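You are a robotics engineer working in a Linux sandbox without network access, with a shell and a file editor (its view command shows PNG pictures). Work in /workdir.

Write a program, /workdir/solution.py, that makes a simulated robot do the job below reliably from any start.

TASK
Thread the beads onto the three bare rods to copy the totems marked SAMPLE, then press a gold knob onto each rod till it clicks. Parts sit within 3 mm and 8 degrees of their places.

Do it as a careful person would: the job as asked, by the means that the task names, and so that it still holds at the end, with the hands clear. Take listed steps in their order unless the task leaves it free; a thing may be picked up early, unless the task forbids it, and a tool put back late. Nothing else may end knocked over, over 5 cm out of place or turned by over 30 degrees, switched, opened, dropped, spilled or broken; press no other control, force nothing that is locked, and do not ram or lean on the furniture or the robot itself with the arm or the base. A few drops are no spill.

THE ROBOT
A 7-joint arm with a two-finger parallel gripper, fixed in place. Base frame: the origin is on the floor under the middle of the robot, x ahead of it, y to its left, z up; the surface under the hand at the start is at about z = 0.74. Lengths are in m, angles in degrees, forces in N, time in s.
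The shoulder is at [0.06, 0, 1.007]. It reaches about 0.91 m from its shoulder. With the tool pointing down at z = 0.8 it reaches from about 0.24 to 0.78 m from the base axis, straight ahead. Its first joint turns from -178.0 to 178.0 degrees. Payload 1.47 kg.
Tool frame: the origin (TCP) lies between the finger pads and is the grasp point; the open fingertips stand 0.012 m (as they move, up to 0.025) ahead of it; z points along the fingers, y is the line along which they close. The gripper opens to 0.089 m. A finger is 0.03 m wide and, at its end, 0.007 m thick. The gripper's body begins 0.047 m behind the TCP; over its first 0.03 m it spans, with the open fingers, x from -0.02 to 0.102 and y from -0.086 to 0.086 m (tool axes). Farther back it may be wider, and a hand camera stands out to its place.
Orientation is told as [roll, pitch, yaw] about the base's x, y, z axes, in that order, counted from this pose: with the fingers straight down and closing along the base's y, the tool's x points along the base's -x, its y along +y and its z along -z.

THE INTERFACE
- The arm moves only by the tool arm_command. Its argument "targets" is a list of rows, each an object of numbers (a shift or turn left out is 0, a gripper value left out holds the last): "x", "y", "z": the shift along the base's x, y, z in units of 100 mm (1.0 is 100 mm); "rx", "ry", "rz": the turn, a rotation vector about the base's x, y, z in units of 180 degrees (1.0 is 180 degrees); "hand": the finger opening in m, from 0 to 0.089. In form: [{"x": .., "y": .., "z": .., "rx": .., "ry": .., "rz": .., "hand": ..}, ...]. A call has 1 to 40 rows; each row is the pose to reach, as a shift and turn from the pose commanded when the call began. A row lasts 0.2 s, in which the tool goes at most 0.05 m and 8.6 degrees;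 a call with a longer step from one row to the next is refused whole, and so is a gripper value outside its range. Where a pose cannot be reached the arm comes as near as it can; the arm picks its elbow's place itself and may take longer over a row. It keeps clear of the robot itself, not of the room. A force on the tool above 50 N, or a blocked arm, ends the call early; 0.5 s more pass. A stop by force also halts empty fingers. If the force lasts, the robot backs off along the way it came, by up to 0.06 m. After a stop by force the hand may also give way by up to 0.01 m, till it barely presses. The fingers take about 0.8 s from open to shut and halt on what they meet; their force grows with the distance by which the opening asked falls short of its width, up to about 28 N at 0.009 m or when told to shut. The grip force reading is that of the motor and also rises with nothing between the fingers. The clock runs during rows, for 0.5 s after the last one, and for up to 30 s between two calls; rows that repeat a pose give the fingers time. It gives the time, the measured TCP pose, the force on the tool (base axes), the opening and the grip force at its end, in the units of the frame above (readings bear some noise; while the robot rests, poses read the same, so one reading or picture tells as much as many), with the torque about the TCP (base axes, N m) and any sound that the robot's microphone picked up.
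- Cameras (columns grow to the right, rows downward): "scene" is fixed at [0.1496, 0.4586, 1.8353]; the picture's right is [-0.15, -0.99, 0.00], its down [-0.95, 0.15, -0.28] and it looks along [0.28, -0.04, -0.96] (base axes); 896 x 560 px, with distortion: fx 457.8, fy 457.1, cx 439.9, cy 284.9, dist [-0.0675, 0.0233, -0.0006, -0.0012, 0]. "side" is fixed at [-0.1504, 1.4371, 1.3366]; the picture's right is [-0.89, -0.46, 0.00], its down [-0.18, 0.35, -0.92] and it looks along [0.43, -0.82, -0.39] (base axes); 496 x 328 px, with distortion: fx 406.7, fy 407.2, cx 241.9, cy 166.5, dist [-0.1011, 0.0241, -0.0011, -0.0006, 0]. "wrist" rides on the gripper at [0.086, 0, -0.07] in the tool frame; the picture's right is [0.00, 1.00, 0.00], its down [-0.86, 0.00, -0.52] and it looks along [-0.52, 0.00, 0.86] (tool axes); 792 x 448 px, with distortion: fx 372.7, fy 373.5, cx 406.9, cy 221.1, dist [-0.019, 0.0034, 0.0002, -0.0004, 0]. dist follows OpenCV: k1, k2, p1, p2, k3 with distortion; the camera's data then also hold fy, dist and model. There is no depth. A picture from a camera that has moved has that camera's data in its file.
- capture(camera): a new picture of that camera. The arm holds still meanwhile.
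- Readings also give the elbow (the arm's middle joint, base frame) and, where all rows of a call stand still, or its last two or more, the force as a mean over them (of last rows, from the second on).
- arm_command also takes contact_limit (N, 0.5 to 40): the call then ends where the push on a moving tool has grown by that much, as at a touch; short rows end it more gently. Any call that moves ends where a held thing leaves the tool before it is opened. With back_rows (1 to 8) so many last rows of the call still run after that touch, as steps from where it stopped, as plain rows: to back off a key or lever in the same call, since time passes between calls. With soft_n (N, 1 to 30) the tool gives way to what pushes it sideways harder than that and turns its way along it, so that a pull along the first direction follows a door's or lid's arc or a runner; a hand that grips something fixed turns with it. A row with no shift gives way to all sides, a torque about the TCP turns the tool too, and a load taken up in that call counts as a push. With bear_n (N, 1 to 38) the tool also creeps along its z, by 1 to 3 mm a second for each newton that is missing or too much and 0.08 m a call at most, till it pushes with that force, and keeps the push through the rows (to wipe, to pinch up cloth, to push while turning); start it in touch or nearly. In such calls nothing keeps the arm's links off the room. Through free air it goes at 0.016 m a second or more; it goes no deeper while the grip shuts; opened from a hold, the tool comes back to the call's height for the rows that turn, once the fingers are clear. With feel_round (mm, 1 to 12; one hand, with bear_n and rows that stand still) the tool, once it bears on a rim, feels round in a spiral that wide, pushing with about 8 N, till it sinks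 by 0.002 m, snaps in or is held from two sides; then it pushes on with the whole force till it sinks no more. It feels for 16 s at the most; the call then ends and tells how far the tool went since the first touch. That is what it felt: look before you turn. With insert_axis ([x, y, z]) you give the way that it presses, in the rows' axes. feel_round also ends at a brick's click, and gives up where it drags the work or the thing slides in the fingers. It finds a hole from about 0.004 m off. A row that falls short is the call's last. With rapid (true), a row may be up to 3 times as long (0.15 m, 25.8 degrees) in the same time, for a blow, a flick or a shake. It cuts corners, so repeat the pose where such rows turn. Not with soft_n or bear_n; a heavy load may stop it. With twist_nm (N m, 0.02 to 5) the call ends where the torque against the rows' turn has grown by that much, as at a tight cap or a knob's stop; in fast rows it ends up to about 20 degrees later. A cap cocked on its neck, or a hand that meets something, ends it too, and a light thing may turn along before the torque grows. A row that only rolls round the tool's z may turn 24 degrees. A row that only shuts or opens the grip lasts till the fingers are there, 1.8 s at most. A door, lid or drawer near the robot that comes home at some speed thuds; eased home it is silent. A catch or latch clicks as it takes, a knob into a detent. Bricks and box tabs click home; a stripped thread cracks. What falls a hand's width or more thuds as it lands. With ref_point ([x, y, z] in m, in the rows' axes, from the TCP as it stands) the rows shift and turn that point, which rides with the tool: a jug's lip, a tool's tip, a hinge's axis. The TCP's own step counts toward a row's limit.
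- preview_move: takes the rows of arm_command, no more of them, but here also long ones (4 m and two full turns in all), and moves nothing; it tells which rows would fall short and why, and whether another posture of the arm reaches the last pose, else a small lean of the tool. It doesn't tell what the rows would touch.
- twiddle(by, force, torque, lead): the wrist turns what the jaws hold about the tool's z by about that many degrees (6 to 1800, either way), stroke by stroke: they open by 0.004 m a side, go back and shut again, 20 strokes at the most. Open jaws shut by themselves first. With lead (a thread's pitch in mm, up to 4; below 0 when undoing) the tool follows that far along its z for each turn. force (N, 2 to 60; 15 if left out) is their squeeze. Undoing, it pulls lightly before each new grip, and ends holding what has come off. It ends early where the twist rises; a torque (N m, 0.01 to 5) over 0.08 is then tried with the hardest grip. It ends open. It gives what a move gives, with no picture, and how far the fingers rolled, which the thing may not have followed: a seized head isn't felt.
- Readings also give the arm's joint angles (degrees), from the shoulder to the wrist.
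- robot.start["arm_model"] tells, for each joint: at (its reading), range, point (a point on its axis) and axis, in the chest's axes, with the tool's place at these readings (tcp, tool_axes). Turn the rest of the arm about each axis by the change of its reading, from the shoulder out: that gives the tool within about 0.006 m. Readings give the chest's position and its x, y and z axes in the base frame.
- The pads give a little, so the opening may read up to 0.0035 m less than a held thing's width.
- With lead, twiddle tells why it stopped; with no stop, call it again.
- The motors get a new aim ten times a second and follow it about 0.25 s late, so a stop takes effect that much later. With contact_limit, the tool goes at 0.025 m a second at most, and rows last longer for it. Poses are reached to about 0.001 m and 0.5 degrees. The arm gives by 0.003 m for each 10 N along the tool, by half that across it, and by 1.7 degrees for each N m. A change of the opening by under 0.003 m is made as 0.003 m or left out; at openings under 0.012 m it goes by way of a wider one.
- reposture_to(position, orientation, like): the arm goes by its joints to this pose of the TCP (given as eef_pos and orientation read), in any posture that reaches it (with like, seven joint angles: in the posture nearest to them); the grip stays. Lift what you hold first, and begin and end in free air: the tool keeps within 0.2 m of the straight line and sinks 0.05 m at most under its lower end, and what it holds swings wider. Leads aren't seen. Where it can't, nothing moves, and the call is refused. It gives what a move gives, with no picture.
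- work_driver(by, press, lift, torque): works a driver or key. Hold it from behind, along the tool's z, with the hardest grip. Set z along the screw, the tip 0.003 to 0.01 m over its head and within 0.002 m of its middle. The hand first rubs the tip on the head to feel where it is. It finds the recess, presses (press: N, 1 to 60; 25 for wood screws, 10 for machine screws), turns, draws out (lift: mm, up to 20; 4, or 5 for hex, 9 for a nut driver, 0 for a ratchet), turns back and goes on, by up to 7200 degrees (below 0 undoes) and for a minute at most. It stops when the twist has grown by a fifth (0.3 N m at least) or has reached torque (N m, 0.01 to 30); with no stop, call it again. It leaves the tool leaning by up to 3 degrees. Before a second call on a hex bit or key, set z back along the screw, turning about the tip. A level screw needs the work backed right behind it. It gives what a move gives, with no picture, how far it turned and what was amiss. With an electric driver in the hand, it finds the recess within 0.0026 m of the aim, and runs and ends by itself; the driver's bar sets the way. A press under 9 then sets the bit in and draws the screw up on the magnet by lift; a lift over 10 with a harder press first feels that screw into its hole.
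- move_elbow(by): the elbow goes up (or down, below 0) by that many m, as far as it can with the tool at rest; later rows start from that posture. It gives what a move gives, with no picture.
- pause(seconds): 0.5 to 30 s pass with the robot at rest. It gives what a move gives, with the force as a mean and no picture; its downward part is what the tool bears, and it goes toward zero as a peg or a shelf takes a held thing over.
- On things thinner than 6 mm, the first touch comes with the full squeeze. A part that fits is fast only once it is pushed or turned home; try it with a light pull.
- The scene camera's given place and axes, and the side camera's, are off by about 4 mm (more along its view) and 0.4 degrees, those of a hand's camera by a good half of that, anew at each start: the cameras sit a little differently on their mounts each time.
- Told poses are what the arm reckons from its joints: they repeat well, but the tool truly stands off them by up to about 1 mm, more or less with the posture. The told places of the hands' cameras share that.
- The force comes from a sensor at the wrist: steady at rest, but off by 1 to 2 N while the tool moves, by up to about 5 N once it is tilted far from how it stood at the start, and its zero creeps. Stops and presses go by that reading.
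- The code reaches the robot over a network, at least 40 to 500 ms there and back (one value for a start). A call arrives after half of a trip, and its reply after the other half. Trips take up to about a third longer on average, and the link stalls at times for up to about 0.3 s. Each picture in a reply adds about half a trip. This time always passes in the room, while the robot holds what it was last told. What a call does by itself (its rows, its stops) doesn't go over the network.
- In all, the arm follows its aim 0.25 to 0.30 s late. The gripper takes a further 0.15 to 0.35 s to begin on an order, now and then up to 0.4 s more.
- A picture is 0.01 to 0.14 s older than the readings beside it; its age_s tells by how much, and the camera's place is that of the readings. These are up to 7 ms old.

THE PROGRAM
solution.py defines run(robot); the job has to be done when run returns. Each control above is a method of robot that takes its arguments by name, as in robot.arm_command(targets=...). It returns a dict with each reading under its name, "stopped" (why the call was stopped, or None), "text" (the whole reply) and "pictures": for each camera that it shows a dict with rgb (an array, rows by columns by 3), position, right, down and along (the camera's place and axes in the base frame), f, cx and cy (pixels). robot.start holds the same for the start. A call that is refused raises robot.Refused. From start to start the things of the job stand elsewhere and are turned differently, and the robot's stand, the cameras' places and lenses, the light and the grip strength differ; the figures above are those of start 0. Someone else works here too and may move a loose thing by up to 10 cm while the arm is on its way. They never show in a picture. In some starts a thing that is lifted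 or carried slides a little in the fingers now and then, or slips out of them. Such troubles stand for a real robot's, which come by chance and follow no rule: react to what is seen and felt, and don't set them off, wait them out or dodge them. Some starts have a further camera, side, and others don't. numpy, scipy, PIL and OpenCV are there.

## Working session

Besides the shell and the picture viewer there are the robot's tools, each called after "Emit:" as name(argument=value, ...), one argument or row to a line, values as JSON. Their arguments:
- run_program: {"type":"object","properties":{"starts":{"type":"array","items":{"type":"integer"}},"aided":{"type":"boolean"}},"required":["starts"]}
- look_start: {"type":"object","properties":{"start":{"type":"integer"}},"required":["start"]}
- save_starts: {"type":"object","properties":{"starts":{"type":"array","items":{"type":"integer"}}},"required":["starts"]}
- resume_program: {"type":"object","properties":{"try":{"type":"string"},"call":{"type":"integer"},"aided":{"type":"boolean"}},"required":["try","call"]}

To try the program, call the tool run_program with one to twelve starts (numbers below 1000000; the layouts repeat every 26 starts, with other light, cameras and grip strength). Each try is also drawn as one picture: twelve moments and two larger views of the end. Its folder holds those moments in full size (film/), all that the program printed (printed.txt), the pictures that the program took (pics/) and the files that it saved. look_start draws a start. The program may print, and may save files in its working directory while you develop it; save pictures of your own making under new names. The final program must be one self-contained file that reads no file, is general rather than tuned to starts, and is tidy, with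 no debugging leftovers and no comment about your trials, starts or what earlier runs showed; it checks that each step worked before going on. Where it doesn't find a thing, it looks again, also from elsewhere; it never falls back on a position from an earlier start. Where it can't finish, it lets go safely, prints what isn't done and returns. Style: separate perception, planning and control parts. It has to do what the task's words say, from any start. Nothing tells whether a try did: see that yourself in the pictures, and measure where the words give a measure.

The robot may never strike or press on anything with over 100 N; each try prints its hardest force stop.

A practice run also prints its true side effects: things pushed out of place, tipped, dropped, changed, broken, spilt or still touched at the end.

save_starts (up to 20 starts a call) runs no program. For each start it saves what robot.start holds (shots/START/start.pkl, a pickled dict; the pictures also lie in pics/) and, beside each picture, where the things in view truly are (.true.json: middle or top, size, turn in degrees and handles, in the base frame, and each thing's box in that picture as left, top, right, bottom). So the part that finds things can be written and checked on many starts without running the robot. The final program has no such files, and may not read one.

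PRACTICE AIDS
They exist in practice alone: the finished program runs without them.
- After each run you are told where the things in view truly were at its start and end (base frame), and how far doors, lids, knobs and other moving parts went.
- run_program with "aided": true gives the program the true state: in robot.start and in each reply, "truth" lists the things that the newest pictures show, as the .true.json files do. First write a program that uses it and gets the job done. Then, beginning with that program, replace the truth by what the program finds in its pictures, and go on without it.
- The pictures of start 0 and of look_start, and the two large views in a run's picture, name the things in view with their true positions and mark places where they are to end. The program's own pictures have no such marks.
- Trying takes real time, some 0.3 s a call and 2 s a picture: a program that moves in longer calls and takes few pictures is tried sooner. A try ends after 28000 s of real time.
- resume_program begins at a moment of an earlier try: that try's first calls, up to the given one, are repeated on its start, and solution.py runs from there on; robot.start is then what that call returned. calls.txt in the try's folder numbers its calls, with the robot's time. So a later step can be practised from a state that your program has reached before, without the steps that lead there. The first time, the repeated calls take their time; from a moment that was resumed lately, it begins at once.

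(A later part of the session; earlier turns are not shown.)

```bash
cd /workdir && cat src/40_control.py src/50_job.py
```

```text
# ======================================================================================
# Control
# ======================================================================================

ROW_LENGTH, ROW_ANGLE, MOST_ROWS = 0.045, 8.0, 40


def steps_along(route, step=ROW_LENGTH):
    """The poses, one for each row, that lead along a route with a soft start and stop."""
    poses = []
    for a, b in zip(route, route[1:]):
        length, angle = a.span(b)
        count = int(np.ceil(max(length / step, angle / ROW_ANGLE, 1e-6)))
        shares = (np.arange(count) + 0.5) / count if count > 1 else []
        poses += [a.blend(b, share) for share in shares] + [b]
    return poses


class Arm:
    """Moves the arm. Rows count from the pose that it was last told, so that is kept track of."""

    def __init__(self, robot):
        self.robot, self.calibration = robot, Calibration(robot.start["arm_model"])
        self.reading, self.sounds = robot.start, ""
        self.pose = Pose(np.array(robot.start["eef_pos"]), -robot.start["joint angles"][6])
        self._adopt_measured_pose()

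    @property
    def error(self):
        """The shift and the turn from the tool's pose as read to its true pose."""
        shift, turn = np.split(self.calibration.effects(self.reading["joint angles"], self.reading["eef_pos"])
                               @ self.calibration.errors, 2)
        return shift, turned(turn)

    @property
    def position(self):
        return self.reading["eef_pos"] + self.error[0]

    @property
    def axes(self):
        return self.error[1] @ tool_axes(self.reading)

    @property
    def opening(self):
        return self.reading["gripper_width"]

    @property
    def force(self):
        return np.array(self.reading["ft_force"])

    @property
    def heard_click(self):
        return "snap" in self.sounds or "click" in self.sounds

    def _call(self, control, **arguments):
        try:
            self.reading = control(**arguments)
        except self.robot.Refused as refusal:
            raise Trouble(str(refusal)) from refusal
        self.sounds += str(self.reading.get("heard", ""))

    def _measured_aim(self):
        """The pose that the arm must have been told, to stand where it does under its load."""
        axes, load = tool_axes(self.reading), self.force * (np.linalg.norm(self.force) > 8)
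        return self.reading["eef_pos"] - giving_way(axes, load), axes

    def _adopt_measured_pose(self):
        self.told_p, self.told_axes = self._measured_aim()
        self.pose = Pose.from_axes(self.told_p + self.error[0], self.axes, self.pose.turn)

    def _send(self, poses, hand=None, **options):
        """One call. Tells whether the tool came to its last pose."""
        shift, turn = self.error
        aims = [(pose.p - shift, turn.T @ pose.axes) for pose in poses]
        grip = {} if hand is None else {"hand": float(np.clip(hand, 0.0, FULL_OPENING))}
        rows = [np.r_[(p - self.told_p) * 10, rotation_between(self.told_axes, axes) / np.pi] for p, axes in aims]
        self._call(self.robot.arm_command, **options,
                   targets=[dict(zip(("x", "y", "z", "rx", "ry", "rz"), row.tolist())) | grip for row in rows])
        (goal_p, goal_axes), (p, axes) = aims[-1], self._measured_aim()
        miss, twist = p - goal_p, rotation_between(goal_axes, axes)
        self.pose = poses[-1]
        if self.reading["stopped"] or np.linalg.norm(miss) > 0.003 or np.linalg.norm(twist) > np.radians(1.5):
            self._adopt_measured_pose()
            return False
        self.told_p, self.told_axes = goal_p + 0.2 * miss, turned(0.2 * twist) @ goal_axes
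        return True

    def follow(self, route, hand=None, step=ROW_LENGTH):
        """Goes through free air by these poses."""
        poses = steps_along([self.pose] + route, step) + route[-1:]
        for i in range(0, len(poses), MOST_ROWS):
            part = poses[i:i + MOST_ROWS]
            if self._send(part, hand):
                continue
            nearly = not self.reading["stopped"] and np.linalg.norm(self.pose.p - part[-1].p) < 0.015
            if not (nearly and self._send(steps_along([self.pose, part[-1]]), hand)):
                raise Trouble(self.reading["stopped"] or "the arm fell short of its goal")

    def feel_to(self, goal, limit, step=0.005):
        """Goes slowly to a pose, and tells whether it came there without a touch."""
        return self._send(steps_along([self.pose, goal], step), contact_limit=limit)

    def push(self, by):
        """Shifts the aim, also where the tool bears on something and so doesn't follow."""
        self._call(self.robot.arm_command, targets=[dict(zip("xyz", (by * 10).tolist()))])
        self.told_p, self.pose = self.told_p + by, self.pose.shifted(by)
        if self.reading["stopped"]:
            self._adopt_measured_pose()
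            raise Trouble(self.reading["stopped"])

    def set_fingers(self, opening):
        self._call(self.robot.arm_command, targets=[{"hand": float(min(opening, FULL_OPENING))}])

    def reposture(self, pose):
        """Goes to a pose in the plain posture, with the elbow up and the wrist unwound."""
        orientation = Rotation.from_matrix(pose.axes * [-1, 1, -1]).as_euler("xyz", degrees=True)
        self._call(self.robot.reposture_to, position=pose.p.tolist(), orientation=orientation.tolist(),
                   like=posture_for(pose).joint_angles)
        self.pose = pose
        self._adopt_measured_pose()

    def raise_elbow(self):
        """The elbow drifts sideways as the arm swings; this brings it back up."""
        if np.linalg.norm(posture_for(self.pose).elbow - self.reading["elbow"]) > 0.09:
            log('ELBOW', np.linalg.norm(posture_for(self.pose).elbow - self.reading["elbow"]), self.reading['joint angles'][2])
            with suppress(Trouble):
                self.reposture(self.pose)
            log('->', np.linalg.norm(posture_for(self.pose).elbow - self.reading["elbow"]), self.reading['joint angles'][2])

    def look(self):
        picture = self.robot.capture(camera="wrist")["pictures"]["wrist"]
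        return View(picture, self.calibration, self.reading["joint angles"], self.position, self.axes, self.opening)


# ======================================================================================
# The job
# ======================================================================================

HOVER = 0.03  # of a held part over the rod's tip while it is lined up


class Job:
    """The steps of the job, each of which checks its outcome."""

    def __init__(self, robot):
        self.arm, self.scene = Arm(robot), Scene()
        camera = robot.start["pictures"]["scene"]
        along = np.array(camera["along"])
        self.workplace = camera["position"] + along * (TABLE_Z - camera["position"][2]) / along[2]
        self.grip = None  # the held part, in the tool frame
        self.tilt_at_pick = 0.0

    # ---------------------------------------------------------------- moving and looking

    def look(self):
        view = self.arm.look()
        if self.scene.light is not None:
            view.label_colours(self.scene.light)
        return view

    def past_grip(self, view):
        """A view without the held part."""
        return view.without([self.grip.carried_to(view.tcp, view.tool_axes).cloud]) if self.grip else view

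    def route_to(self, goal, hand=None, rod=None, but=None):
        opening = max(self.arm.opening, hand or 0.0)
        return plan_route(room_of(self.scene, but, rod), self.arm.pose, goal, opening)

    def travel(self, goal, hand=None, rod=None):
        length, angle = self.arm.pose.span(goal)
        if length > 0.012 or angle > 10:
            self.arm.follow(self.route_to(goal, hand, rod)[:-1], hand)
            self.arm.raise_elbow()
        self.arm.follow([goal], hand)

    # ---------------------------------------------------------------- getting to know the scene

    def sweep(self, shift):
        heading = azimuth(self.workplace)
        views = []
        for pose in survey_poses(heading, 1 if azimuth(self.arm.pose.p) > heading else -1, shift):
            if not views:
                self.arm.follow([raised(self.arm.pose, 1.12)], hand=0.0)
                self.arm.reposture(pose)
            self.arm.follow([pose])
            self.arm.raise_elbow()
            view = self.look()
            views.append(self.past_grip(view))
        return views

    def survey(self):
        """Finds the things, calibrates the camera on them and reads the sample."""
        scene, views = self.scene, []
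        for shift in (0, 15, -15):
            views += self.sweep(shift)
            if scene.find_fixtures(views, self.workplace):
                break
        else:
            raise Trouble("the base and the sample were not both found")
        fronts = sample_poses(scene.sample, room_of(scene))
        side = 1 if not fronts or fronts[0].turn > 0 else -1
        for pose in calibration_poses(scene.base.centre, side):
            if posture_for(pose).feasible and room_of(scene).clearance(pose, 0.0) > 0.02:
                self.travel(pose)
                views.append(self.look())
        for view in views:
            scene.note_parts(view)
        scene.calibrate(views, (8, 5, 3, 2, 2))
        scene.follow_base(*views)
        log("calibration", self.arm.calibration.errors.round(1).tolist())
        self.read_sample(fronts, views)

    def read_sample(self, poses, others):
        scene, fronts = self.scene, []
        for pose in poses:
            self.travel(pose)
            fronts.append(self.look())
            on_hand = [part.kind for part in scene.parts]
            earlier, scene.sample = scene.sample, read_sample(scene.sample, fronts[-2:], others, on_hand)
            log("sample", round(scene.sample.centre[2], 4), [[name_of(kind) for kind in stack] for stack in scene.sample.stacks])
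            lacking = Counter(sum(scene.sample.stacks, [])) - Counter(on_hand)
            if not lacking or len(fronts) > 2 and earlier.stacks == scene.sample.stacks:
                break
        if not fronts:
            raise Trouble("the sample can't be seen from the front")
        if cosd(scene.base.heading - scene.sample.heading) < 0:
            scene.base.heading += 180
        scene.base.rod_lengths = tuple(height_of(stack) + ROD_SPARE for stack in scene.sample.stacks)

    def search(self, kind):
        """The loose parts of this kind. Where none is known, it looks round the hand, then all over the table."""
        def nearby():
            self.travel(overview_pose(self.arm.position), hand=0.0)
            return [self.look()]

        for find_views in (list, nearby, *(partial(self.sweep, shift) for shift in (0, 17, -17))):
            for view in find_views():
                self.scene.update(view)
            parts = [part for part in self.scene.parts if part.kind == kind]
            if parts:
                return sorted(parts, key=self.scene.doubts.get)
            log("SEARCH", name_of(kind))
        raise Hopeless(f"no loose {name_of(kind)} was found")

    # ---------------------------------------------------------------- taking and setting down

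    def check_on(self, part, view):
        """Takes in a view of a part and what is round it, and gives the part as it lies now."""
        if not self.scene.update(view):
            self.find_base_again()
            raise Trouble("the base has been moved")
        seen = self.scene.confirm(view, part)
        if not seen:
            raise Trouble(f"the {name_of(part.kind)} is not where it was")
        return seen

    def find_base_again(self):
        views = self.sweep(0)
        if not self.scene.follow_base(*views):
            raise Trouble("the base was not found again")

    def pick(self, part, grasp):
        arm, name, opening = self.arm, name_of(part.kind), opening_for(part.shape)
        log("pick", name, part.centre, "turn", grasp.pose(part).turn, "tilt", grasp.tilt)
        *high, _ = self.route_to(backed_off(grasp.pose(part), LOOK_BACK), opening)
        arm.follow(high, opening)
        arm.raise_elbow()
        views = []
        for by in (LOOK_BACK, 0.036):
            views.append(self.look())
            part = self.check_on(part, views[-1])
            self.scene.calibrate(views, (3, 2))
            pose = grasp.pose(part)
            if grasp_hazard(room_of(self.scene, but=part), pose, opening) == np.inf:
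                raise Trouble(f"something is in the way at the {name}")
            arm.follow([backed_off(pose, by)])
        if not arm.feel_to(pose, 8.0) and np.linalg.norm(arm.position - pose.p) > 0.003:
            raise Trouble(f"the fingers met something on their way to the {name}")
        arm.set_fingers(0.0)
        self.tilt_at_pick = grasp.tilt
        log("gripped", part.centre, arm.opening, arm.force)
        self.grip = replace(grasp.grip(part), centre=(part.centre - arm.position) @ arm.axes * [1, 0, 1])
        del self.scene.doubts[part]
        if abs(arm.opening + 0.0004 - 2 * part.shape.radius) > 0.0022 and abs(wrap(2 * grasp.aslant)) * (not part.upright) < 1:
            self.let_go()
            raise Trouble(f"the fingers missed the {name}")
        arm.follow([backed_off(pose, LOOK_BACK)])

    def let_go(self):
        self.arm.set_fingers(max(opening_for(self.grip.shape), self.arm.opening + 0.01))
        self.grip = None

    def put_down(self, index=None):
        """Sets the held part on a free spot of the table, from where it can be taken to a rod."""
        arm, grip = self.arm, self.grip
        pose = plan_put_down(self.scene, grip, self.tilt_at_pick, index, arm.pose)
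        if not pose:
            raise Trouble("there is no free spot to set the part down")
        log("put down", pose.p, "turn", pose.turn, "tilt", pose.tilt)
        self.travel(backed_off(pose, LOOK_BACK))
        arm.follow([backed_off(pose, 0.02)])
        arm.feel_to(pose, 5.0)
        self.scene.doubts[grip.carried_to(arm.position, arm.axes)] = 2.0
        self.let_go()
        arm.follow([backed_off(pose, LOOK_BACK)])

    def fetch(self, kind, index):
        """Takes up a part so that it can go onto a rod. Where all lie awkwardly, one is shifted first."""
        for _ in range(3):
            parts = self.search(kind)
            for part in parts:
                grasp = plan_grasp(self.scene, part, index, self.arm.pose)
                if grasp:
                    return self.pick(part, grasp)
            for part in parts:
                grasp = plan_lifting(self.scene, part, self.arm.pose)
                if grasp:
                    self.pick(part, grasp)
                    self.put_down(index)
                    break
        raise Trouble(f"there is no way to grasp the {name_of(kind)}")

    # ---------------------------------------------------------------- threading and pressing

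    def line_up(self, index):
        """Holds the part over a rod and looks where both truly are. Gives the hand's turn and the depth to go."""
        arm, scene = self.arm, self.scene
        for _ in range(4):
            option, _ = plan_threading(room_of(scene, rod=index), self.grip, scene.base, index, arm.pose)
            if not option:
                raise BadGrip("the part can't be brought onto the rod as it is held")
            turn, depth = option
            hover = upright_pose(self.grip, scene.base.tip(index) + UP * HOVER, turn)
            self.travel(hover, rod=index)
            view = self.look()
            self.grip, error = fit_held(view, self.grip)
            if error > 1.1:
                raise BadGrip("the part has turned in the fingers")
            if not scene.follow_base(self.past_grip(view)):
                self.find_base_again()
                continue
            length, angle = hover.span(upright_pose(self.grip, scene.base.tip(index) + UP * HOVER, turn))
            log("line up", index, "turn", turn, "tilt", hover.tilt, "depth", depth, "fit", error, "off", length * 1000, angle)
            if length < 0.006 and angle < 6:
                return turn, min(depth, threading_depth(self.grip, scene.base.free_length(index)))
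        raise Trouble("the part could not be lined up with the rod")

    def sunk(self, index):
        """How far the held part's foot is below a rod's tip."""
        return self.scene.base.tip(index)[2] - self.grip.carried_to(self.arm.position, self.arm.axes).foot[2]

    def feel_onto(self, index, depth):
        """Lowers the held part step by step, giving way as its chamfer leads it. Tells whether it came that deep."""
        arm = self.arm
        start, unloaded, load = arm.position, arm.force, np.zeros(3)
        for step in range(20):
            aside = at_height(load, 0) * (np.hypot(*load[:2]) > 0.6)
            if load[2] > 5 and not aside.any() or np.hypot(*(arm.position - start)[:2]) > 0.004:
                break
            down = np.interp(load[2], (1.0, 3.0, 6.0), (0.002, 0.0007, 0.0))
            arm.push(0.0003 * aside / max(1, np.linalg.norm(aside) / 3) - UP * min(down, max(depth - self.sunk(index), 0.0007)))
            load = arm.force - unloaded
            log("step", self.sunk(index) * 1000, load @ np.array([level(arm.pose.heading), level(arm.pose.heading + 90), UP]).T)
            if self.sunk(index) > depth - 0.0005:
                log("entered", step, ((arm.position - start) @ np.array([level(arm.pose.heading), level(arm.pose.heading + 90)]).T * 1000).round(1))
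                return True
        return False

    def thread(self, index):
        """Lowers the held part onto a rod and lets it go."""
        arm = self.arm
        for ahead, left in ((0, 0), (0, 0), (2, 0), (-2, 0), (0, 2), (0, -2)):
            turn, depth = self.line_up(index)
            aside = 0.001 * (ahead * level(arm.pose.heading) + left * level(arm.pose.heading + 90))
            arm.follow([upright_pose(self.grip, self.scene.base.tip(index) + aside + UP * 0.003, turn)])
            if self.feel_onto(index, min(depth, 0.007)):
                break
            log("NOT IN", self.sunk(index) * 1000)
            arm.follow([arm.pose.shifted(UP * HOVER)])
        else:
            raise BadGrip("the part does not go onto the rod")
        if depth > self.sunk(index) + 0.002:
            unloaded = arm.force
            arrived = arm.feel_to(arm.pose.shifted(UP * (self.sunk(index) - depth)), 8.0)
            log("sunk", arrived, self.sunk(index) * 1000, (arm.force - unloaded) @ np.array([level(arm.pose.heading), level(arm.pose.heading + 90), UP]).T)
        rise = self.sunk(index) + 0.045
        self.let_go()
        arm.follow([arm.pose.shifted(UP * rise)])

    def is_on_rod(self, kind, index, view):
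        """Tells whether a view shows a part on top of a stack, and notes it if so."""
        stacks = [stack + [kind] * (i == index) for i, stack in enumerate(self.scene.base.stacks)]
        base = replace(self.scene.base, stacks=stacks)
        log("on the rod", paint_share(view, base.parts(index)[-1]), misfit(view, base.parts(index)[-1]))
        if shows(view, base.parts(index)[-1]):
            self.scene.base = base
        return self.scene.base is base

    def look_at_rod(self, index):
        """A view of the base from over a rod."""
        top = self.scene.base.tip(index) + UP * 0.05
        option = plan_pressing(room_of(self.scene), top, self.arm.pose)
        if not option:
            raise Trouble("the rod is out of reach")
        self.travel(pressing_pose(top, *option), hand=0.06)
        view = self.look()
        if not self.scene.follow_base(view):
            self.find_base_again()
        self.scene.note_parts(view)
        return view

    def put_on(self, kind, index):
        """Gets a part of this kind onto a rod."""
        for _ in range(7):
            handled = self.grip is not None
            try:
                if not self.grip:
                    self.fetch(kind, index)
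                handled = True
                self.thread(index)
                if self.is_on_rod(kind, index, self.look()):
                    return
            except Hopeless:
                raise
            except Trouble as trouble:
                log("TROUBLE", trouble)
                self.recover(trouble, index)
            if handled and not self.grip and self.is_on_rod(kind, index, self.look_at_rod(index)):
                return
        raise Trouble(f"the {name_of(kind)} could not be put on its rod")

    def recover(self, trouble, index):
        arm = self.arm
        if self.grip and arm.opening < 2 * self.grip.shape.radius - 0.012:
            log("LOST", arm.position)
            self.let_go()
        arm.follow([backed_off(arm.pose, 0.05)])
        if self.grip and isinstance(trouble, BadGrip):
            self.put_down(index)

    def bear_down(self, force):
        """Pushes straight down, step by step, till a click is heard or the force is reached."""
        arm = self.arm
        start, unloaded, arm.sounds = arm.position, arm.force, ""
        for _ in range(18):
            load = arm.force - unloaded
            if arm.heard_click or load[2] > force:
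                break
            give = 0.0004 * at_height(load, 0) / max(1, np.hypot(*load[:2]) / 5)
            arm.push(at_height(start + give - arm.position, -0.0025))
        log("pressed", (arm.position - start) * 1000, arm.force - unloaded)

    def press(self, index):
        """Presses a knob down, with its point nested between the fingertips, till it clicks."""
        arm, scene = self.arm, self.scene
        for force in (24.0, 30.0, 36.0):
            top = scene.base.tip(index) + UP * (KNOB.height - SOCKET_DEPTH)
            option = plan_pressing(room_of(scene, rod=index), top, arm.pose)
            if not option:
                raise Trouble("the knob is out of reach")
            self.travel(pressing_pose(top + UP * 0.02, *option), hand=NEST, rod=index)
            if not scene.follow_base(self.look()):
                self.find_base_again()
                continue
            top = scene.base.tip(index) + UP * (KNOB.height - SOCKET_DEPTH)
            arm.follow([pressing_pose(top + UP * 0.004, *option)])
            touched = not arm.feel_to(pressing_pose(top - UP * 0.014, *option), 3.0, step=0.002)
            log("press", option, touched, (arm.position + fingertip(NEST) * arm.axes[:, 2] - top) * 1000, arm.force)
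            arm.sounds = ""
            with suppress(Trouble):  # to the robot, a knob that leaves the fingertips is a thing lost
                if touched:
                    self.bear_down(force)
                arm.follow([pressing_pose(top, *option)])
            arm.follow([pressing_pose(top + UP * 0.02, *option)])
            if arm.heard_click:
                return
        raise Trouble("the knob did not click")

    def cap(self, index):
        self.put_on(GOLD_KNOB, index)
        self.press(index)

    def run(self):
        """Does the job as far as it can be done, and tells what is left undone."""
        undone = {}

        def attempt(index, step, *arguments):
            try:
                if index not in undone:
                    step(*arguments)
            except Trouble as trouble:
                undone[index] = str(trouble)
                log("GIVEN UP", index, trouble)
                self.come_clear()

        attempt("all", self.survey)
        if not undone:
            far_to_near = sorted(range(3), key=lambda index: -radius(self.scene.base.rod(index)))
            for index in far_to_near:
                for kind in self.scene.sample.stacks[index]:
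                    attempt(index, self.put_on, kind, index)
            for index in far_to_near:
                attempt(index, self.cap, index)
        self.come_clear()
        return undone

    def come_clear(self):
        """Sets down whatever is held, and takes the hand up and away from everything."""
        with suppress(Trouble):
            if self.grip:
                self.put_down()
        with suppress(Trouble):
            self.arm.follow([raised(self.arm.pose, 1.08)])


def run(robot):
    undone = Job(robot).run()
    for index, reason in undone.items():
        print(f"Not done: {dict(enumerate(('left', 'middle', 'right'))).get(index, 'any')} totem: {reason}")
    if not undone:
        print("All three totems are built and their knobs have clicked.")
```

```bash
cd /workdir && cat src/22_finding.py src/24_sample.py src/26_scene.py
```

```text
# ======================================================================================
# Perception: finding the table, the plates and the loose parts
# ======================================================================================

CELL = 0.005
GRID = np.dstack(np.meshgrid(np.arange(-0.7, 1.3, CELL), np.arange(-1.2, 1.2, CELL), indexing="ij"))


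def grid_at(z):
    return np.dstack([GRID, np.full(GRID.shape[:2], z)])


def table_colour(views, spot):
    """The colour of the table round a spot on it."""
    points = grid_at(TABLE_Z)[np.linalg.norm(GRID - spot[:2], axis=2) < 0.2]
    colours = []
    for view in views:
        pixels = view.project(points)
        at = np.rint(pixels[view.inside(pixels) & ~view.lookup(view.hidden, pixels)]).astype(int)
        colours.append(cv2.blur(np.float32(view.rgb), (3, 3))[at[:, 1], at[:, 0]])
    colours = np.concatenate(colours) + 1
    ratios = colours / colours.sum(axis=1, keepdims=True)
    odd = np.linalg.norm(ratios - np.median(ratios, axis=0), axis=1)
    return colours[odd < np.median(odd)].mean(axis=0)


def best_match(evidence, pattern, extent, allowed=True, step=4):
    """Where a pattern(along, across) fits a map best: its score, place and heading."""
    offsets = np.dstack(np.meshgrid(*[np.arange(-int(extent / CELL), int(extent / CELL) + 1) * CELL] * 2, indexing="ij"))
    best = (-np.inf, None, None)
    for heading in range(0, 180, step):
        kernel = np.float32(pattern(offsets @ level(heading)[:2], offsets @ level(heading + 90)[:2]))
        scores = np.where(allowed, cv2.filter2D(np.float32(evidence), -1, kernel, borderType=cv2.BORDER_CONSTANT), -np.inf)
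        cell = np.unravel_index(scores.argmax(), scores.shape)
        best = max(best, (scores[cell], GRID[cell], float(heading)), key=lambda match: match[0])
    return best


def find_table(views, colour):
    """The rectangle that has the table's hue inside and other hues round it."""
    def pattern(along, across):
        out = np.maximum(np.abs(along) - TABLE_HALF[0], np.abs(across) - TABLE_HALF[1])
        return np.select([out < -0.06, out < 0, out < 0.06], [0.3, 1.0, -1.0])

    alike = seen = 0
    for view in views:
        shade = np.log((cv2.GaussianBlur(np.float32(view.rgb), (0, 0), 2.0) + 1) / colour)
        likeness = np.exp(-((shade[..., 0] + shade[..., 2] - 2 * shade[..., 1]) / 0.07) ** 2
                          - ((shade[..., 0] - shade[..., 2]) / 0.18) ** 2 - (shade[..., 1] / 0.6) ** 2)
        pixels = view.project(grid_at(TABLE_Z))
        alike += view.lookup((likeness - 0.3) * ~view.hidden, pixels)
        seen += view.lookup(~view.hidden, pixels)
    _, place, heading = best_match(alike / np.maximum(seen, 1), pattern, 0.8, step=3)
    centre = np.r_[place, TABLE_Z]
    return Table(centre, heading if sind(heading - azimuth(centre)) < 0 else heading - 180)


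def find_base(views, table):
    """The grey plate that lies on the table, or None."""
    def pattern(along, across):
        out = np.maximum(np.abs(along) - PLATE_HALF[0], np.abs(across) - PLATE_HALF[1])
        face, ring = out < 0, (out > 0) & (out < 0.025)
        return (face / face.sum() - ring / ring.sum()) / 2

    maps = np.array([view.labels_at(grid_at(PLATE_TOP)) for view in views])
    evidence = ((maps == GREY).sum(axis=0) - (maps == TABLE).sum(axis=0)) / np.maximum((maps != UNSEEN).sum(axis=0), 1)
    score, place, heading = best_match(evidence, pattern, 0.165, table.margin(grid_at(TABLE_Z)) > 0.02)
    if score < 0.4:
        return None
    base = Plate(np.r_[place, PLATE_TOP], heading)
    fit_to_edges([(view, base) for view in views], {base: SLIDING_AND_TURNING}, (8, 4, 2))
    return base


def find_sample(views, table):
    """The row of three coloured columns, headed from left to right as the robot sees it, or None."""
    def pattern(along, across):
        spots = sum(np.hypot(along - k * ROD_SPACING, across) < 0.011 for k in (-1, 0, 1))
        return spots / spots.sum()

    allowed = table.margin(grid_at(TABLE_Z)) > -0.02
    painted = seen = 0
    for z in SAMPLE_TOP + np.arange(0.005, 0.12, 0.01):
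        labels = np.array([view.labels_at(grid_at(z)[allowed]) for view in views])
        painted, seen = painted + (labels >= WHITE).sum(axis=0), seen + (labels != UNSEEN).sum(axis=0)
    evidence = np.zeros(allowed.shape)
    evidence[allowed] = painted / np.maximum(seen, 10)
    score, place, heading = best_match(evidence, pattern, 0.1, allowed)
    if score < 0.55:
        return None
    centre = np.r_[place, SAMPLE_TOP]
    return Plate(centre, heading if sind(heading - azimuth(centre)) < 0 else heading - 180)


def resting(colour, shape, spot, axis):
    """A part with this axis whose lowest point touches the table."""
    part = Part(colour, shape, spot, unit(axis))
    part.centre = part.centre + UP * (TABLE_Z - part.cloud[:, 2].min())
    return part


def leaning(lean, heading):
    return cosd(lean) * UP + sind(lean) * level(heading)


def colour_blobs(view):
    """The colour and the convex outline of each patch of paint; gold counts as yellow."""
    for colour, label in LABELS.items():
        patch = view.labels == label
        if colour == "yellow":
            patch |= (view.labels == LABELS["orange"]) & (view.brightness < 0.9)
        patch = cv2.morphologyEx(np.uint8(patch), cv2.MORPH_CLOSE, np.ones((3, 3)))
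        for contour in cv2.findContours(patch, cv2.RETR_EXTERNAL, cv2.CHAIN_APPROX_SIMPLE)[0]:
            hull = cv2.convexHull(contour)
            if cv2.contourArea(hull) > 60:
                yield colour, hull


def centroid(polygon):
    moments = cv2.moments(np.float32(polygon))
    return np.array([moments["m10"], moments["m01"]]) / moments["m00"]


def best_fit(view, colour, hull, guesses, keep):
    """Of these (shape, axis) guesses, the part that suits a patch best, after its misfit."""
    middle, area, fits = centroid(hull), cv2.contourArea(hull), []
    for shape, axis in guesses:
        part = resting(colour, shape, view.on_level(middle, TABLE_Z + 0.012), axis)
        pixels = view.outline(part.cloud)[1]
        part.centre = part.centre + view.on_level(middle, part.centre[2]) - view.on_level(centroid(pixels), part.centre[2])
        if 0.45 < area / cv2.contourArea(np.float32(pixels)) < 1.3:
            fits.append((misfit(view, part), part))
    fits = [part for _, part in sorted(fits, key=lambda fit: fit[0])[:keep]]
    for part in fits:
        freedom = SLIDING if abs(part.axis[2]) > 0.999 else SLIDING_AND_TURNING
        if part.shape is BALL and freedom is not SLIDING:
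            freedom = np.c_[freedom, motions(np.r_[0, 0, 0, 0.2 * unit(np.cross(UP, part.axis))])]
        fit_to_edges([(view, part)], {part: freedom}, (max(4, round(0.004 * view.scale(part.centre))), 4, 2))
    return min(((misfit(view, part), part) for part in fits), key=lambda fit: fit[0], default=(2.0, None))


STANDING = [(shape, UP) for shape in BEAD_SHAPES]
LYING_KNOB = [(KNOB, leaning(90 + KNOB_DROOP, heading)) for heading in range(0, 360, 15)]
FALLEN = ([(shape, level(heading)) for shape in (BARREL, DIAMOND, DISC) for heading in range(0, 180, 15)]
          + [(BALL, leaning(lean, heading)) for lean in (45, 65, 85) for heading in range(0, 360, 15)]
          + [(BELL, -UP)])


def main_paint(view, part):
    return WHITE + 1 + view.shares(part.cloud)[WHITE + 1:].argmax()


def detect_parts(view, table):
    """The loose parts that a picture shows whole, each with its misfit."""
    found = []
    for colour, hull in colour_blobs(view):
        patch = cv2.fillConvexPoly(np.zeros(view.labels.shape, np.uint8), hull, 1) > 0
        rim = view.labels[grown(patch, 4) & ~patch]
        cut = not view.inside(hull[:, 0], border=2).all() or np.mean(rim == UNSEEN) > 0.1
        glare = colour == "white" and np.mean(rim > WHITE) > 0.2
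        if cut or glare or table.margin(view.on_level(centroid(hull), TABLE_Z + 0.012)) < 0:
            continue
        fits = [best_fit(view, colour, hull, STANDING, 5)]
        if colour == "yellow":  # a knob's highlights outshine its outline, so it is fitted to the plain patch
            fits.append(best_fit(view.showing(patch), "gold", hull, LYING_KNOB + [(KNOB, UP)], 3))
        if min(fit[0] for fit in fits) > 0.6:
            error, part = best_fit(view, colour, hull, FALLEN, 5)
            fits.append((error + 0.2, part))
        error, part = min(fits, key=lambda fit: fit[0])
        if error < 0.85 and (part.shape is KNOB or colour == "white" or main_paint(view, part) == LABELS[colour]):
            found.append((part, error))
    return found


# ======================================================================================
# Perception: reading the sample
# ======================================================================================

STOREY, STOREYS = 0.004, 45  # each bead is a whole number of storeys high
EDGE_WEIGHT = 10  # of a contour point against a pixel of paint
TINGES = {"red": "orange", "yellow": "orange", "orange": "red", "pink": "red"}  # what a neighbour's glow makes of a paint


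def storeys(shape):
    return round(shape.height / STOREY)


def centre_on_paint(sample, views):
    """Moves the sample till its rods run down the middle of the painted columns in the pictures."""
    insides = [cv2.distanceTransform(cv2.morphologyEx(np.uint8(view.labels > WHITE), cv2.MORPH_CLOSE, np.ones((7, 7))), cv2.DIST_L2, 5)
               for view in views]
    rods = np.array([[(index - 1) * ROD_SPACING, 0, z] for index in range(3) for z in np.arange(0.005, 0.15, 0.003)])
    for step in (0.004, 0.001):
        shifts = np.array([[x, y, 0] for x in range(-5, 6) for y in range(-5, 6)]) * step
        headings = sample.heading + np.arange(-5, 6) * step * 700
        points = np.array([replace(sample, heading=heading).place(rods) for heading in headings])[:, None] + shifts[:, None]
        scores = sum(view.lookup(inside, view.project(points)).sum(axis=2) for view, inside in zip(views, insides))
        turn, shift = np.unravel_index(scores.argmax(), scores.shape)
        sample.centre, sample.heading = sample.centre + shifts[shift], headings[turn]


def totem_evidence(view, foot):
    """For each shape and storey, how well a part there suits the picture.

    Gives its pixels in a cut-out, the support for its flanks by edges, and the cut-out's labels.
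    """
    frame = view.project(box_corners((-0.03, -0.03, 0.0), (0.03, 0.03, STOREYS * STOREY + KNOB.height)) + foot)
    low, high = np.clip([frame.min(axis=0), frame.max(axis=0)], 0, view.size).astype(int)
    paint = cv2.dilate(view.labels * (view.labels > WHITE), np.ones((3, 3)))  # glossy rims look pale
    labels = np.where((paint > 0) & (view.labels <= WHITE), paint, view.labels)[low[1]:high[1], low[0]:high[0]]
    upward = unit(view.project(foot + UP * 0.1) - view.project(foot))
    masks, support = {}, {}
    for shape in (*BEAD_SHAPES, KNOB):
        for storey in range(STOREYS + 1):
            _, pixels, normals = view.outline(shape.cloud + foot + UP * storey * STOREY, step=1.5)
            masks[shape, storey] = cv2.fillConvexPoly(np.zeros(np.maximum(labels.shape, 1), np.uint8), np.int32(pixels - low + 0.5), 1) > 0
            flank = (np.abs(normals @ upward) < 0.8) & view.inside(pixels, border=3) & ~view.lookup(view.hidden, pixels)
            offsets = view.edge_offsets((pixels - GLOSS_INSET * normals)[flank], normals[flank], 3) if flank.any() else np.zeros(0)
            support[shape, storey] = np.sum(1.2 - np.fmin(np.abs(offsets), 2.4))
    return masks, support, labels


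def read_totem(views, foot, on_hand):
    """The beads of one totem from the bottom up: the stack, ending in a knob, that best explains the pictures.

    Paint counts for its own colour and against all others. White is too like the wall for that, so
    it rests on the edges alone. Kinds that aren't `on_hand` need a little more evidence.
    """
    evidence = [totem_evidence(view, foot) for view in views]

    def merits(shape, storey, above):
        counts, edges = np.zeros(LABEL_COUNT), 0.0
        for masks, support, labels in evidence:
            visible = masks[shape, storey] & ~masks[above, storey + storeys(shape)] if above else masks[shape, storey]
            counts += np.bincount(labels[visible[:labels.shape[0], :labels.shape[1]]], minlength=LABEL_COUNT)
            edges += EDGE_WEIGHT * support[shape, storey]
        paint, seen = counts[WHITE + 1:].sum(), counts[UNSEEN + 1:].sum()
        if shape is KNOB:
            return {"gold": 2 * counts[GOLDEN].sum() - seen}
        scores = {colour: 2 * counts[LABELS[colour]] - seen for colour in PAINTS} | {"white": -paint}
        for colour, tinge in TINGES.items():
            scores[colour] += 1.5 * min(counts[LABELS[tinge]], 0.4 * counts[LABELS[colour]])
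        return {colour: score + edges - len(views) * (40 + 150 * ((colour, shape) not in on_hand)) for colour, score in scores.items()}

    best = {}  # for a shape at a storey, the best stack from there up and its score
    for storey in range(STOREYS, -1, -1):
        best[KNOB, storey] = (merits(KNOB, storey, None)["gold"], [])
        for shape in BEAD_SHAPES:
            options = [(score + best[above, storey + storeys(shape)][0], [(colour, shape)] + best[above, storey + storeys(shape)][1])
                       for above in (*BEAD_SHAPES, KNOB) if (above, storey + storeys(shape)) in best
                       for colour, score in merits(shape, storey, above).items()]
            if options:
                best[shape, storey] = max(options, key=lambda option: option[0])
    return max((best[shape, 0] for shape in BEAD_SHAPES), key=lambda option: option[0])[1]


def settled_reading(sample, fronts, others, on_hand):
    """Reads the three totems, and corrects the sample's place by their outlines, till the reading stays the same."""
    for _ in range(5):
        stacks = []
        for index in range(3):
            used = sum(sample.stacks[:index] + sample.stacks[index + 1:], [])
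            stacks.append(read_totem(fronts, sample.rod(index), Counter(on_hand) - Counter(used)))
        if stacks == sample.stacks:
            break
        sample.stacks = stacks
        fit_to_edges([(view, sample) for view in fronts + others], {sample: np.c_[SLIDING_AND_TURNING, motions(0.003 * UP)]}, (8, 5, 3, 2))
    return sample


def read_sample(sample, fronts, others, on_hand):
    """The sample with its beads. A small error of height misleads, so the best of two readings is taken."""
    centre_on_paint(sample, fronts + others)
    readings = [settled_reading(Plate(at_height(sample.centre, SAMPLE_TOP + lift), sample.heading), fronts, others, on_hand)
                for lift in (0.0, 0.003)]
    return min(readings, key=lambda reading: sum(misfit(view, reading) for view in fronts))


# ======================================================================================
# Perception: what is known of the scene
# ======================================================================================

SAMPLE_HEIGHT = 0.19  # of the tallest totem that the sample's stand could carry


def paint_share(view, part):
    """The share of a part's pixels that has its colour."""
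    own = {"gold": GOLDEN, "white": [WHITE, GREY]}.get(part.colour) or [LABELS[part.colour]]
    return view.shares(part.cloud)[own].sum()


def refitted(view, part):
    """A part fitted to the edges about its place, or None if they don't bear it out."""
    new = copy.copy(part)
    reach = max(4, round(0.004 * view.scale(part.centre)))
    if part.shape is KNOB:
        view = view.showing(np.isin(view.labels, GOLDEN) & view.mask([part.cloud], grow=reach))
    fit_to_edges([(view, new)], {new: SLIDING / 4 if part.upright else SLIDING_AND_TURNING / 4}, (reach, 4, 2, 2))
    return new if misfit(view, new) < 0.8 else None


def shows(view, part):
    return paint_share(view, part) > 0.45 or refitted(view, part) is not None


def fit_held(view, grip):
    """Where a part truly sits in the fingers, starting from where it is thought to; also gives the misfit.

    Its weight and a rod can only push it up or down and tip it. A level slide shows just in its size, which
    tells less than the look before the grasp did, so that is believed only where nothing else fits.
    """
    y = view.tool_axes[:, 1]
    fits = []
    for slide, sideways, reaches in ((0.003, 0.0, (10, 6, 4, 3, 2)), (0.008, 0.008, (30, 20, 12, 6, 4, 3, 2))):
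        part = grip.carried_to(view.tcp, view.tool_axes)
        freedom = motions(slide * UP, 0.0005 * y, sideways * np.cross(y, UP), np.r_[0, 0, 0, 15 * slide * y],
                          np.r_[0, 0, 0, 0.01 * np.cross(y, part.axis)])
        fit_to_edges([(view, part)], {part: freedom}, reaches)
        fits.append((misfit(view, part) + 30 * sideways, part))
    log("held", *(f"{error:.2f}" for error, _ in fits), (fits[1][1].centre - fits[0][1].centre) @ np.cross(y, UP) * 1000)
    part = min(fits, key=lambda fit: fit[0])[1]
    return part.held_by(view.tcp, view.tool_axes), misfit(view, part)


class Scene:
    """The table and the things on it, as the pictures have shown them so far."""

    def __init__(self):
        self.light = self.table = self.base = self.sample = None
        self.doubts = {}  # for each loose part, how unsure its place and kind are

    @property
    def parts(self):
        return list(self.doubts)

    def find_fixtures(self, views, spot):
        """Finds the table, the base and the sample; tells whether all were seen."""
        self.light = table_colour(views, spot)
        for view in views:
            view.label_colours(self.light)
        self.table = find_table(views, self.light)
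        self.base, self.sample = find_base(views, self.table), find_sample(views, self.table)
        if self.sample:
            centre_on_paint(self.sample, views)
        return bool(self.base and self.sample)

    def loose_part_of(self, view):
        """A view without the sample and the threaded beads."""
        stand = box_corners(np.r_[-SAMPLE_HALF, TABLE_Z - SAMPLE_TOP], np.r_[SAMPLE_HALF, 0])
        totems = box_corners((-0.12, -0.035, 0), (0.12, 0.035, SAMPLE_HEIGHT))
        clouds = [self.sample.place(stand), self.sample.place(totems)]
        clouds += [part.cloud for index in range(3) for part in self.base.parts(index)]
        return view.without([cloud for cloud in clouds if view.depth(cloud).max() > 0.05])

    def note_parts(self, view):
        """Adds the loose parts that a view shows, and forgets those whose places it shows bare."""
        view = self.loose_part_of(view)
        for part in self.parts:
            if view.shares(part.cloud)[TABLE] > 0.65 and not refitted(view, part):
                del self.doubts[part]
        for part, error in detect_parts(view, self.table):
            doubt = error + 250 / view.scale(part.centre)
            rivals = [old for old in self.doubts if np.linalg.norm(old.centre - part.centre) < 0.024]
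            if all(doubt < self.doubts[old] + 0.15 or paint_share(view, old) < 0.3 for old in rivals):
                for old in rivals:
                    del self.doubts[old]
                self.doubts[part] = doubt

    def update(self, view):
        """Takes in a new view. Tells whether the base is still known."""
        known = view.shares(self.base.corners)[TABLE] < 0.2 or self.follow_base(view)
        self.note_parts(view)
        return known

    def confirm(self, view, part):
        """A part as a view from close by shows it, or None if it isn't about there."""
        for old in self.parts:
            if old.kind == part.kind and np.linalg.norm(old.centre - part.centre) < 0.012:
                new = refitted(view, old) or (old if view.shares(old.cloud)[TABLE] < 0.25 else None)
                if new:
                    self.doubts[new] = self.doubts.pop(old)
                return new
        return None

    def calibrate(self, views, reaches):
        """Betters the calibration, so that these views agree on where the beads are."""
        views, sightings = [self.loose_part_of(view) for view in views], []
        for part in self.parts:
            showing = [view for view in views if view.inside(view.project(part.cloud)).all() and paint_share(view, part) > 0.55]
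            if part.shape is not KNOB and part.upright and len(showing) > 1:
                sightings += [(view, part) for view in showing]
        if sightings:
            fit_to_edges(sightings, {part: SLIDING for _, part in sightings}, reaches, views[0].calibration)

    def follow_base(self, *views):
        """Fits the base to new views, also where it has been moved; tells whether it fits."""
        for guess in (self.base, None):
            guess = guess or find_base(views, self.table)
            if guess:
                heading = self.base.heading + wrap(2 * (guess.heading - self.base.heading)) / 2
                plate = replace(self.base, centre=guess.centre, heading=heading)
                fit_to_edges([(view, plate) for view in views], {plate: SLIDING_AND_TURNING / 4}, (6, 4, 3, 3))
                log("base", (plate.centre - self.base.centre)[:2] * 1000, min(misfit(view, plate) for view in views))
                if min(misfit(view, plate) for view in views) < 1.0:
                    self.base = plate
                    return True
        return False
```

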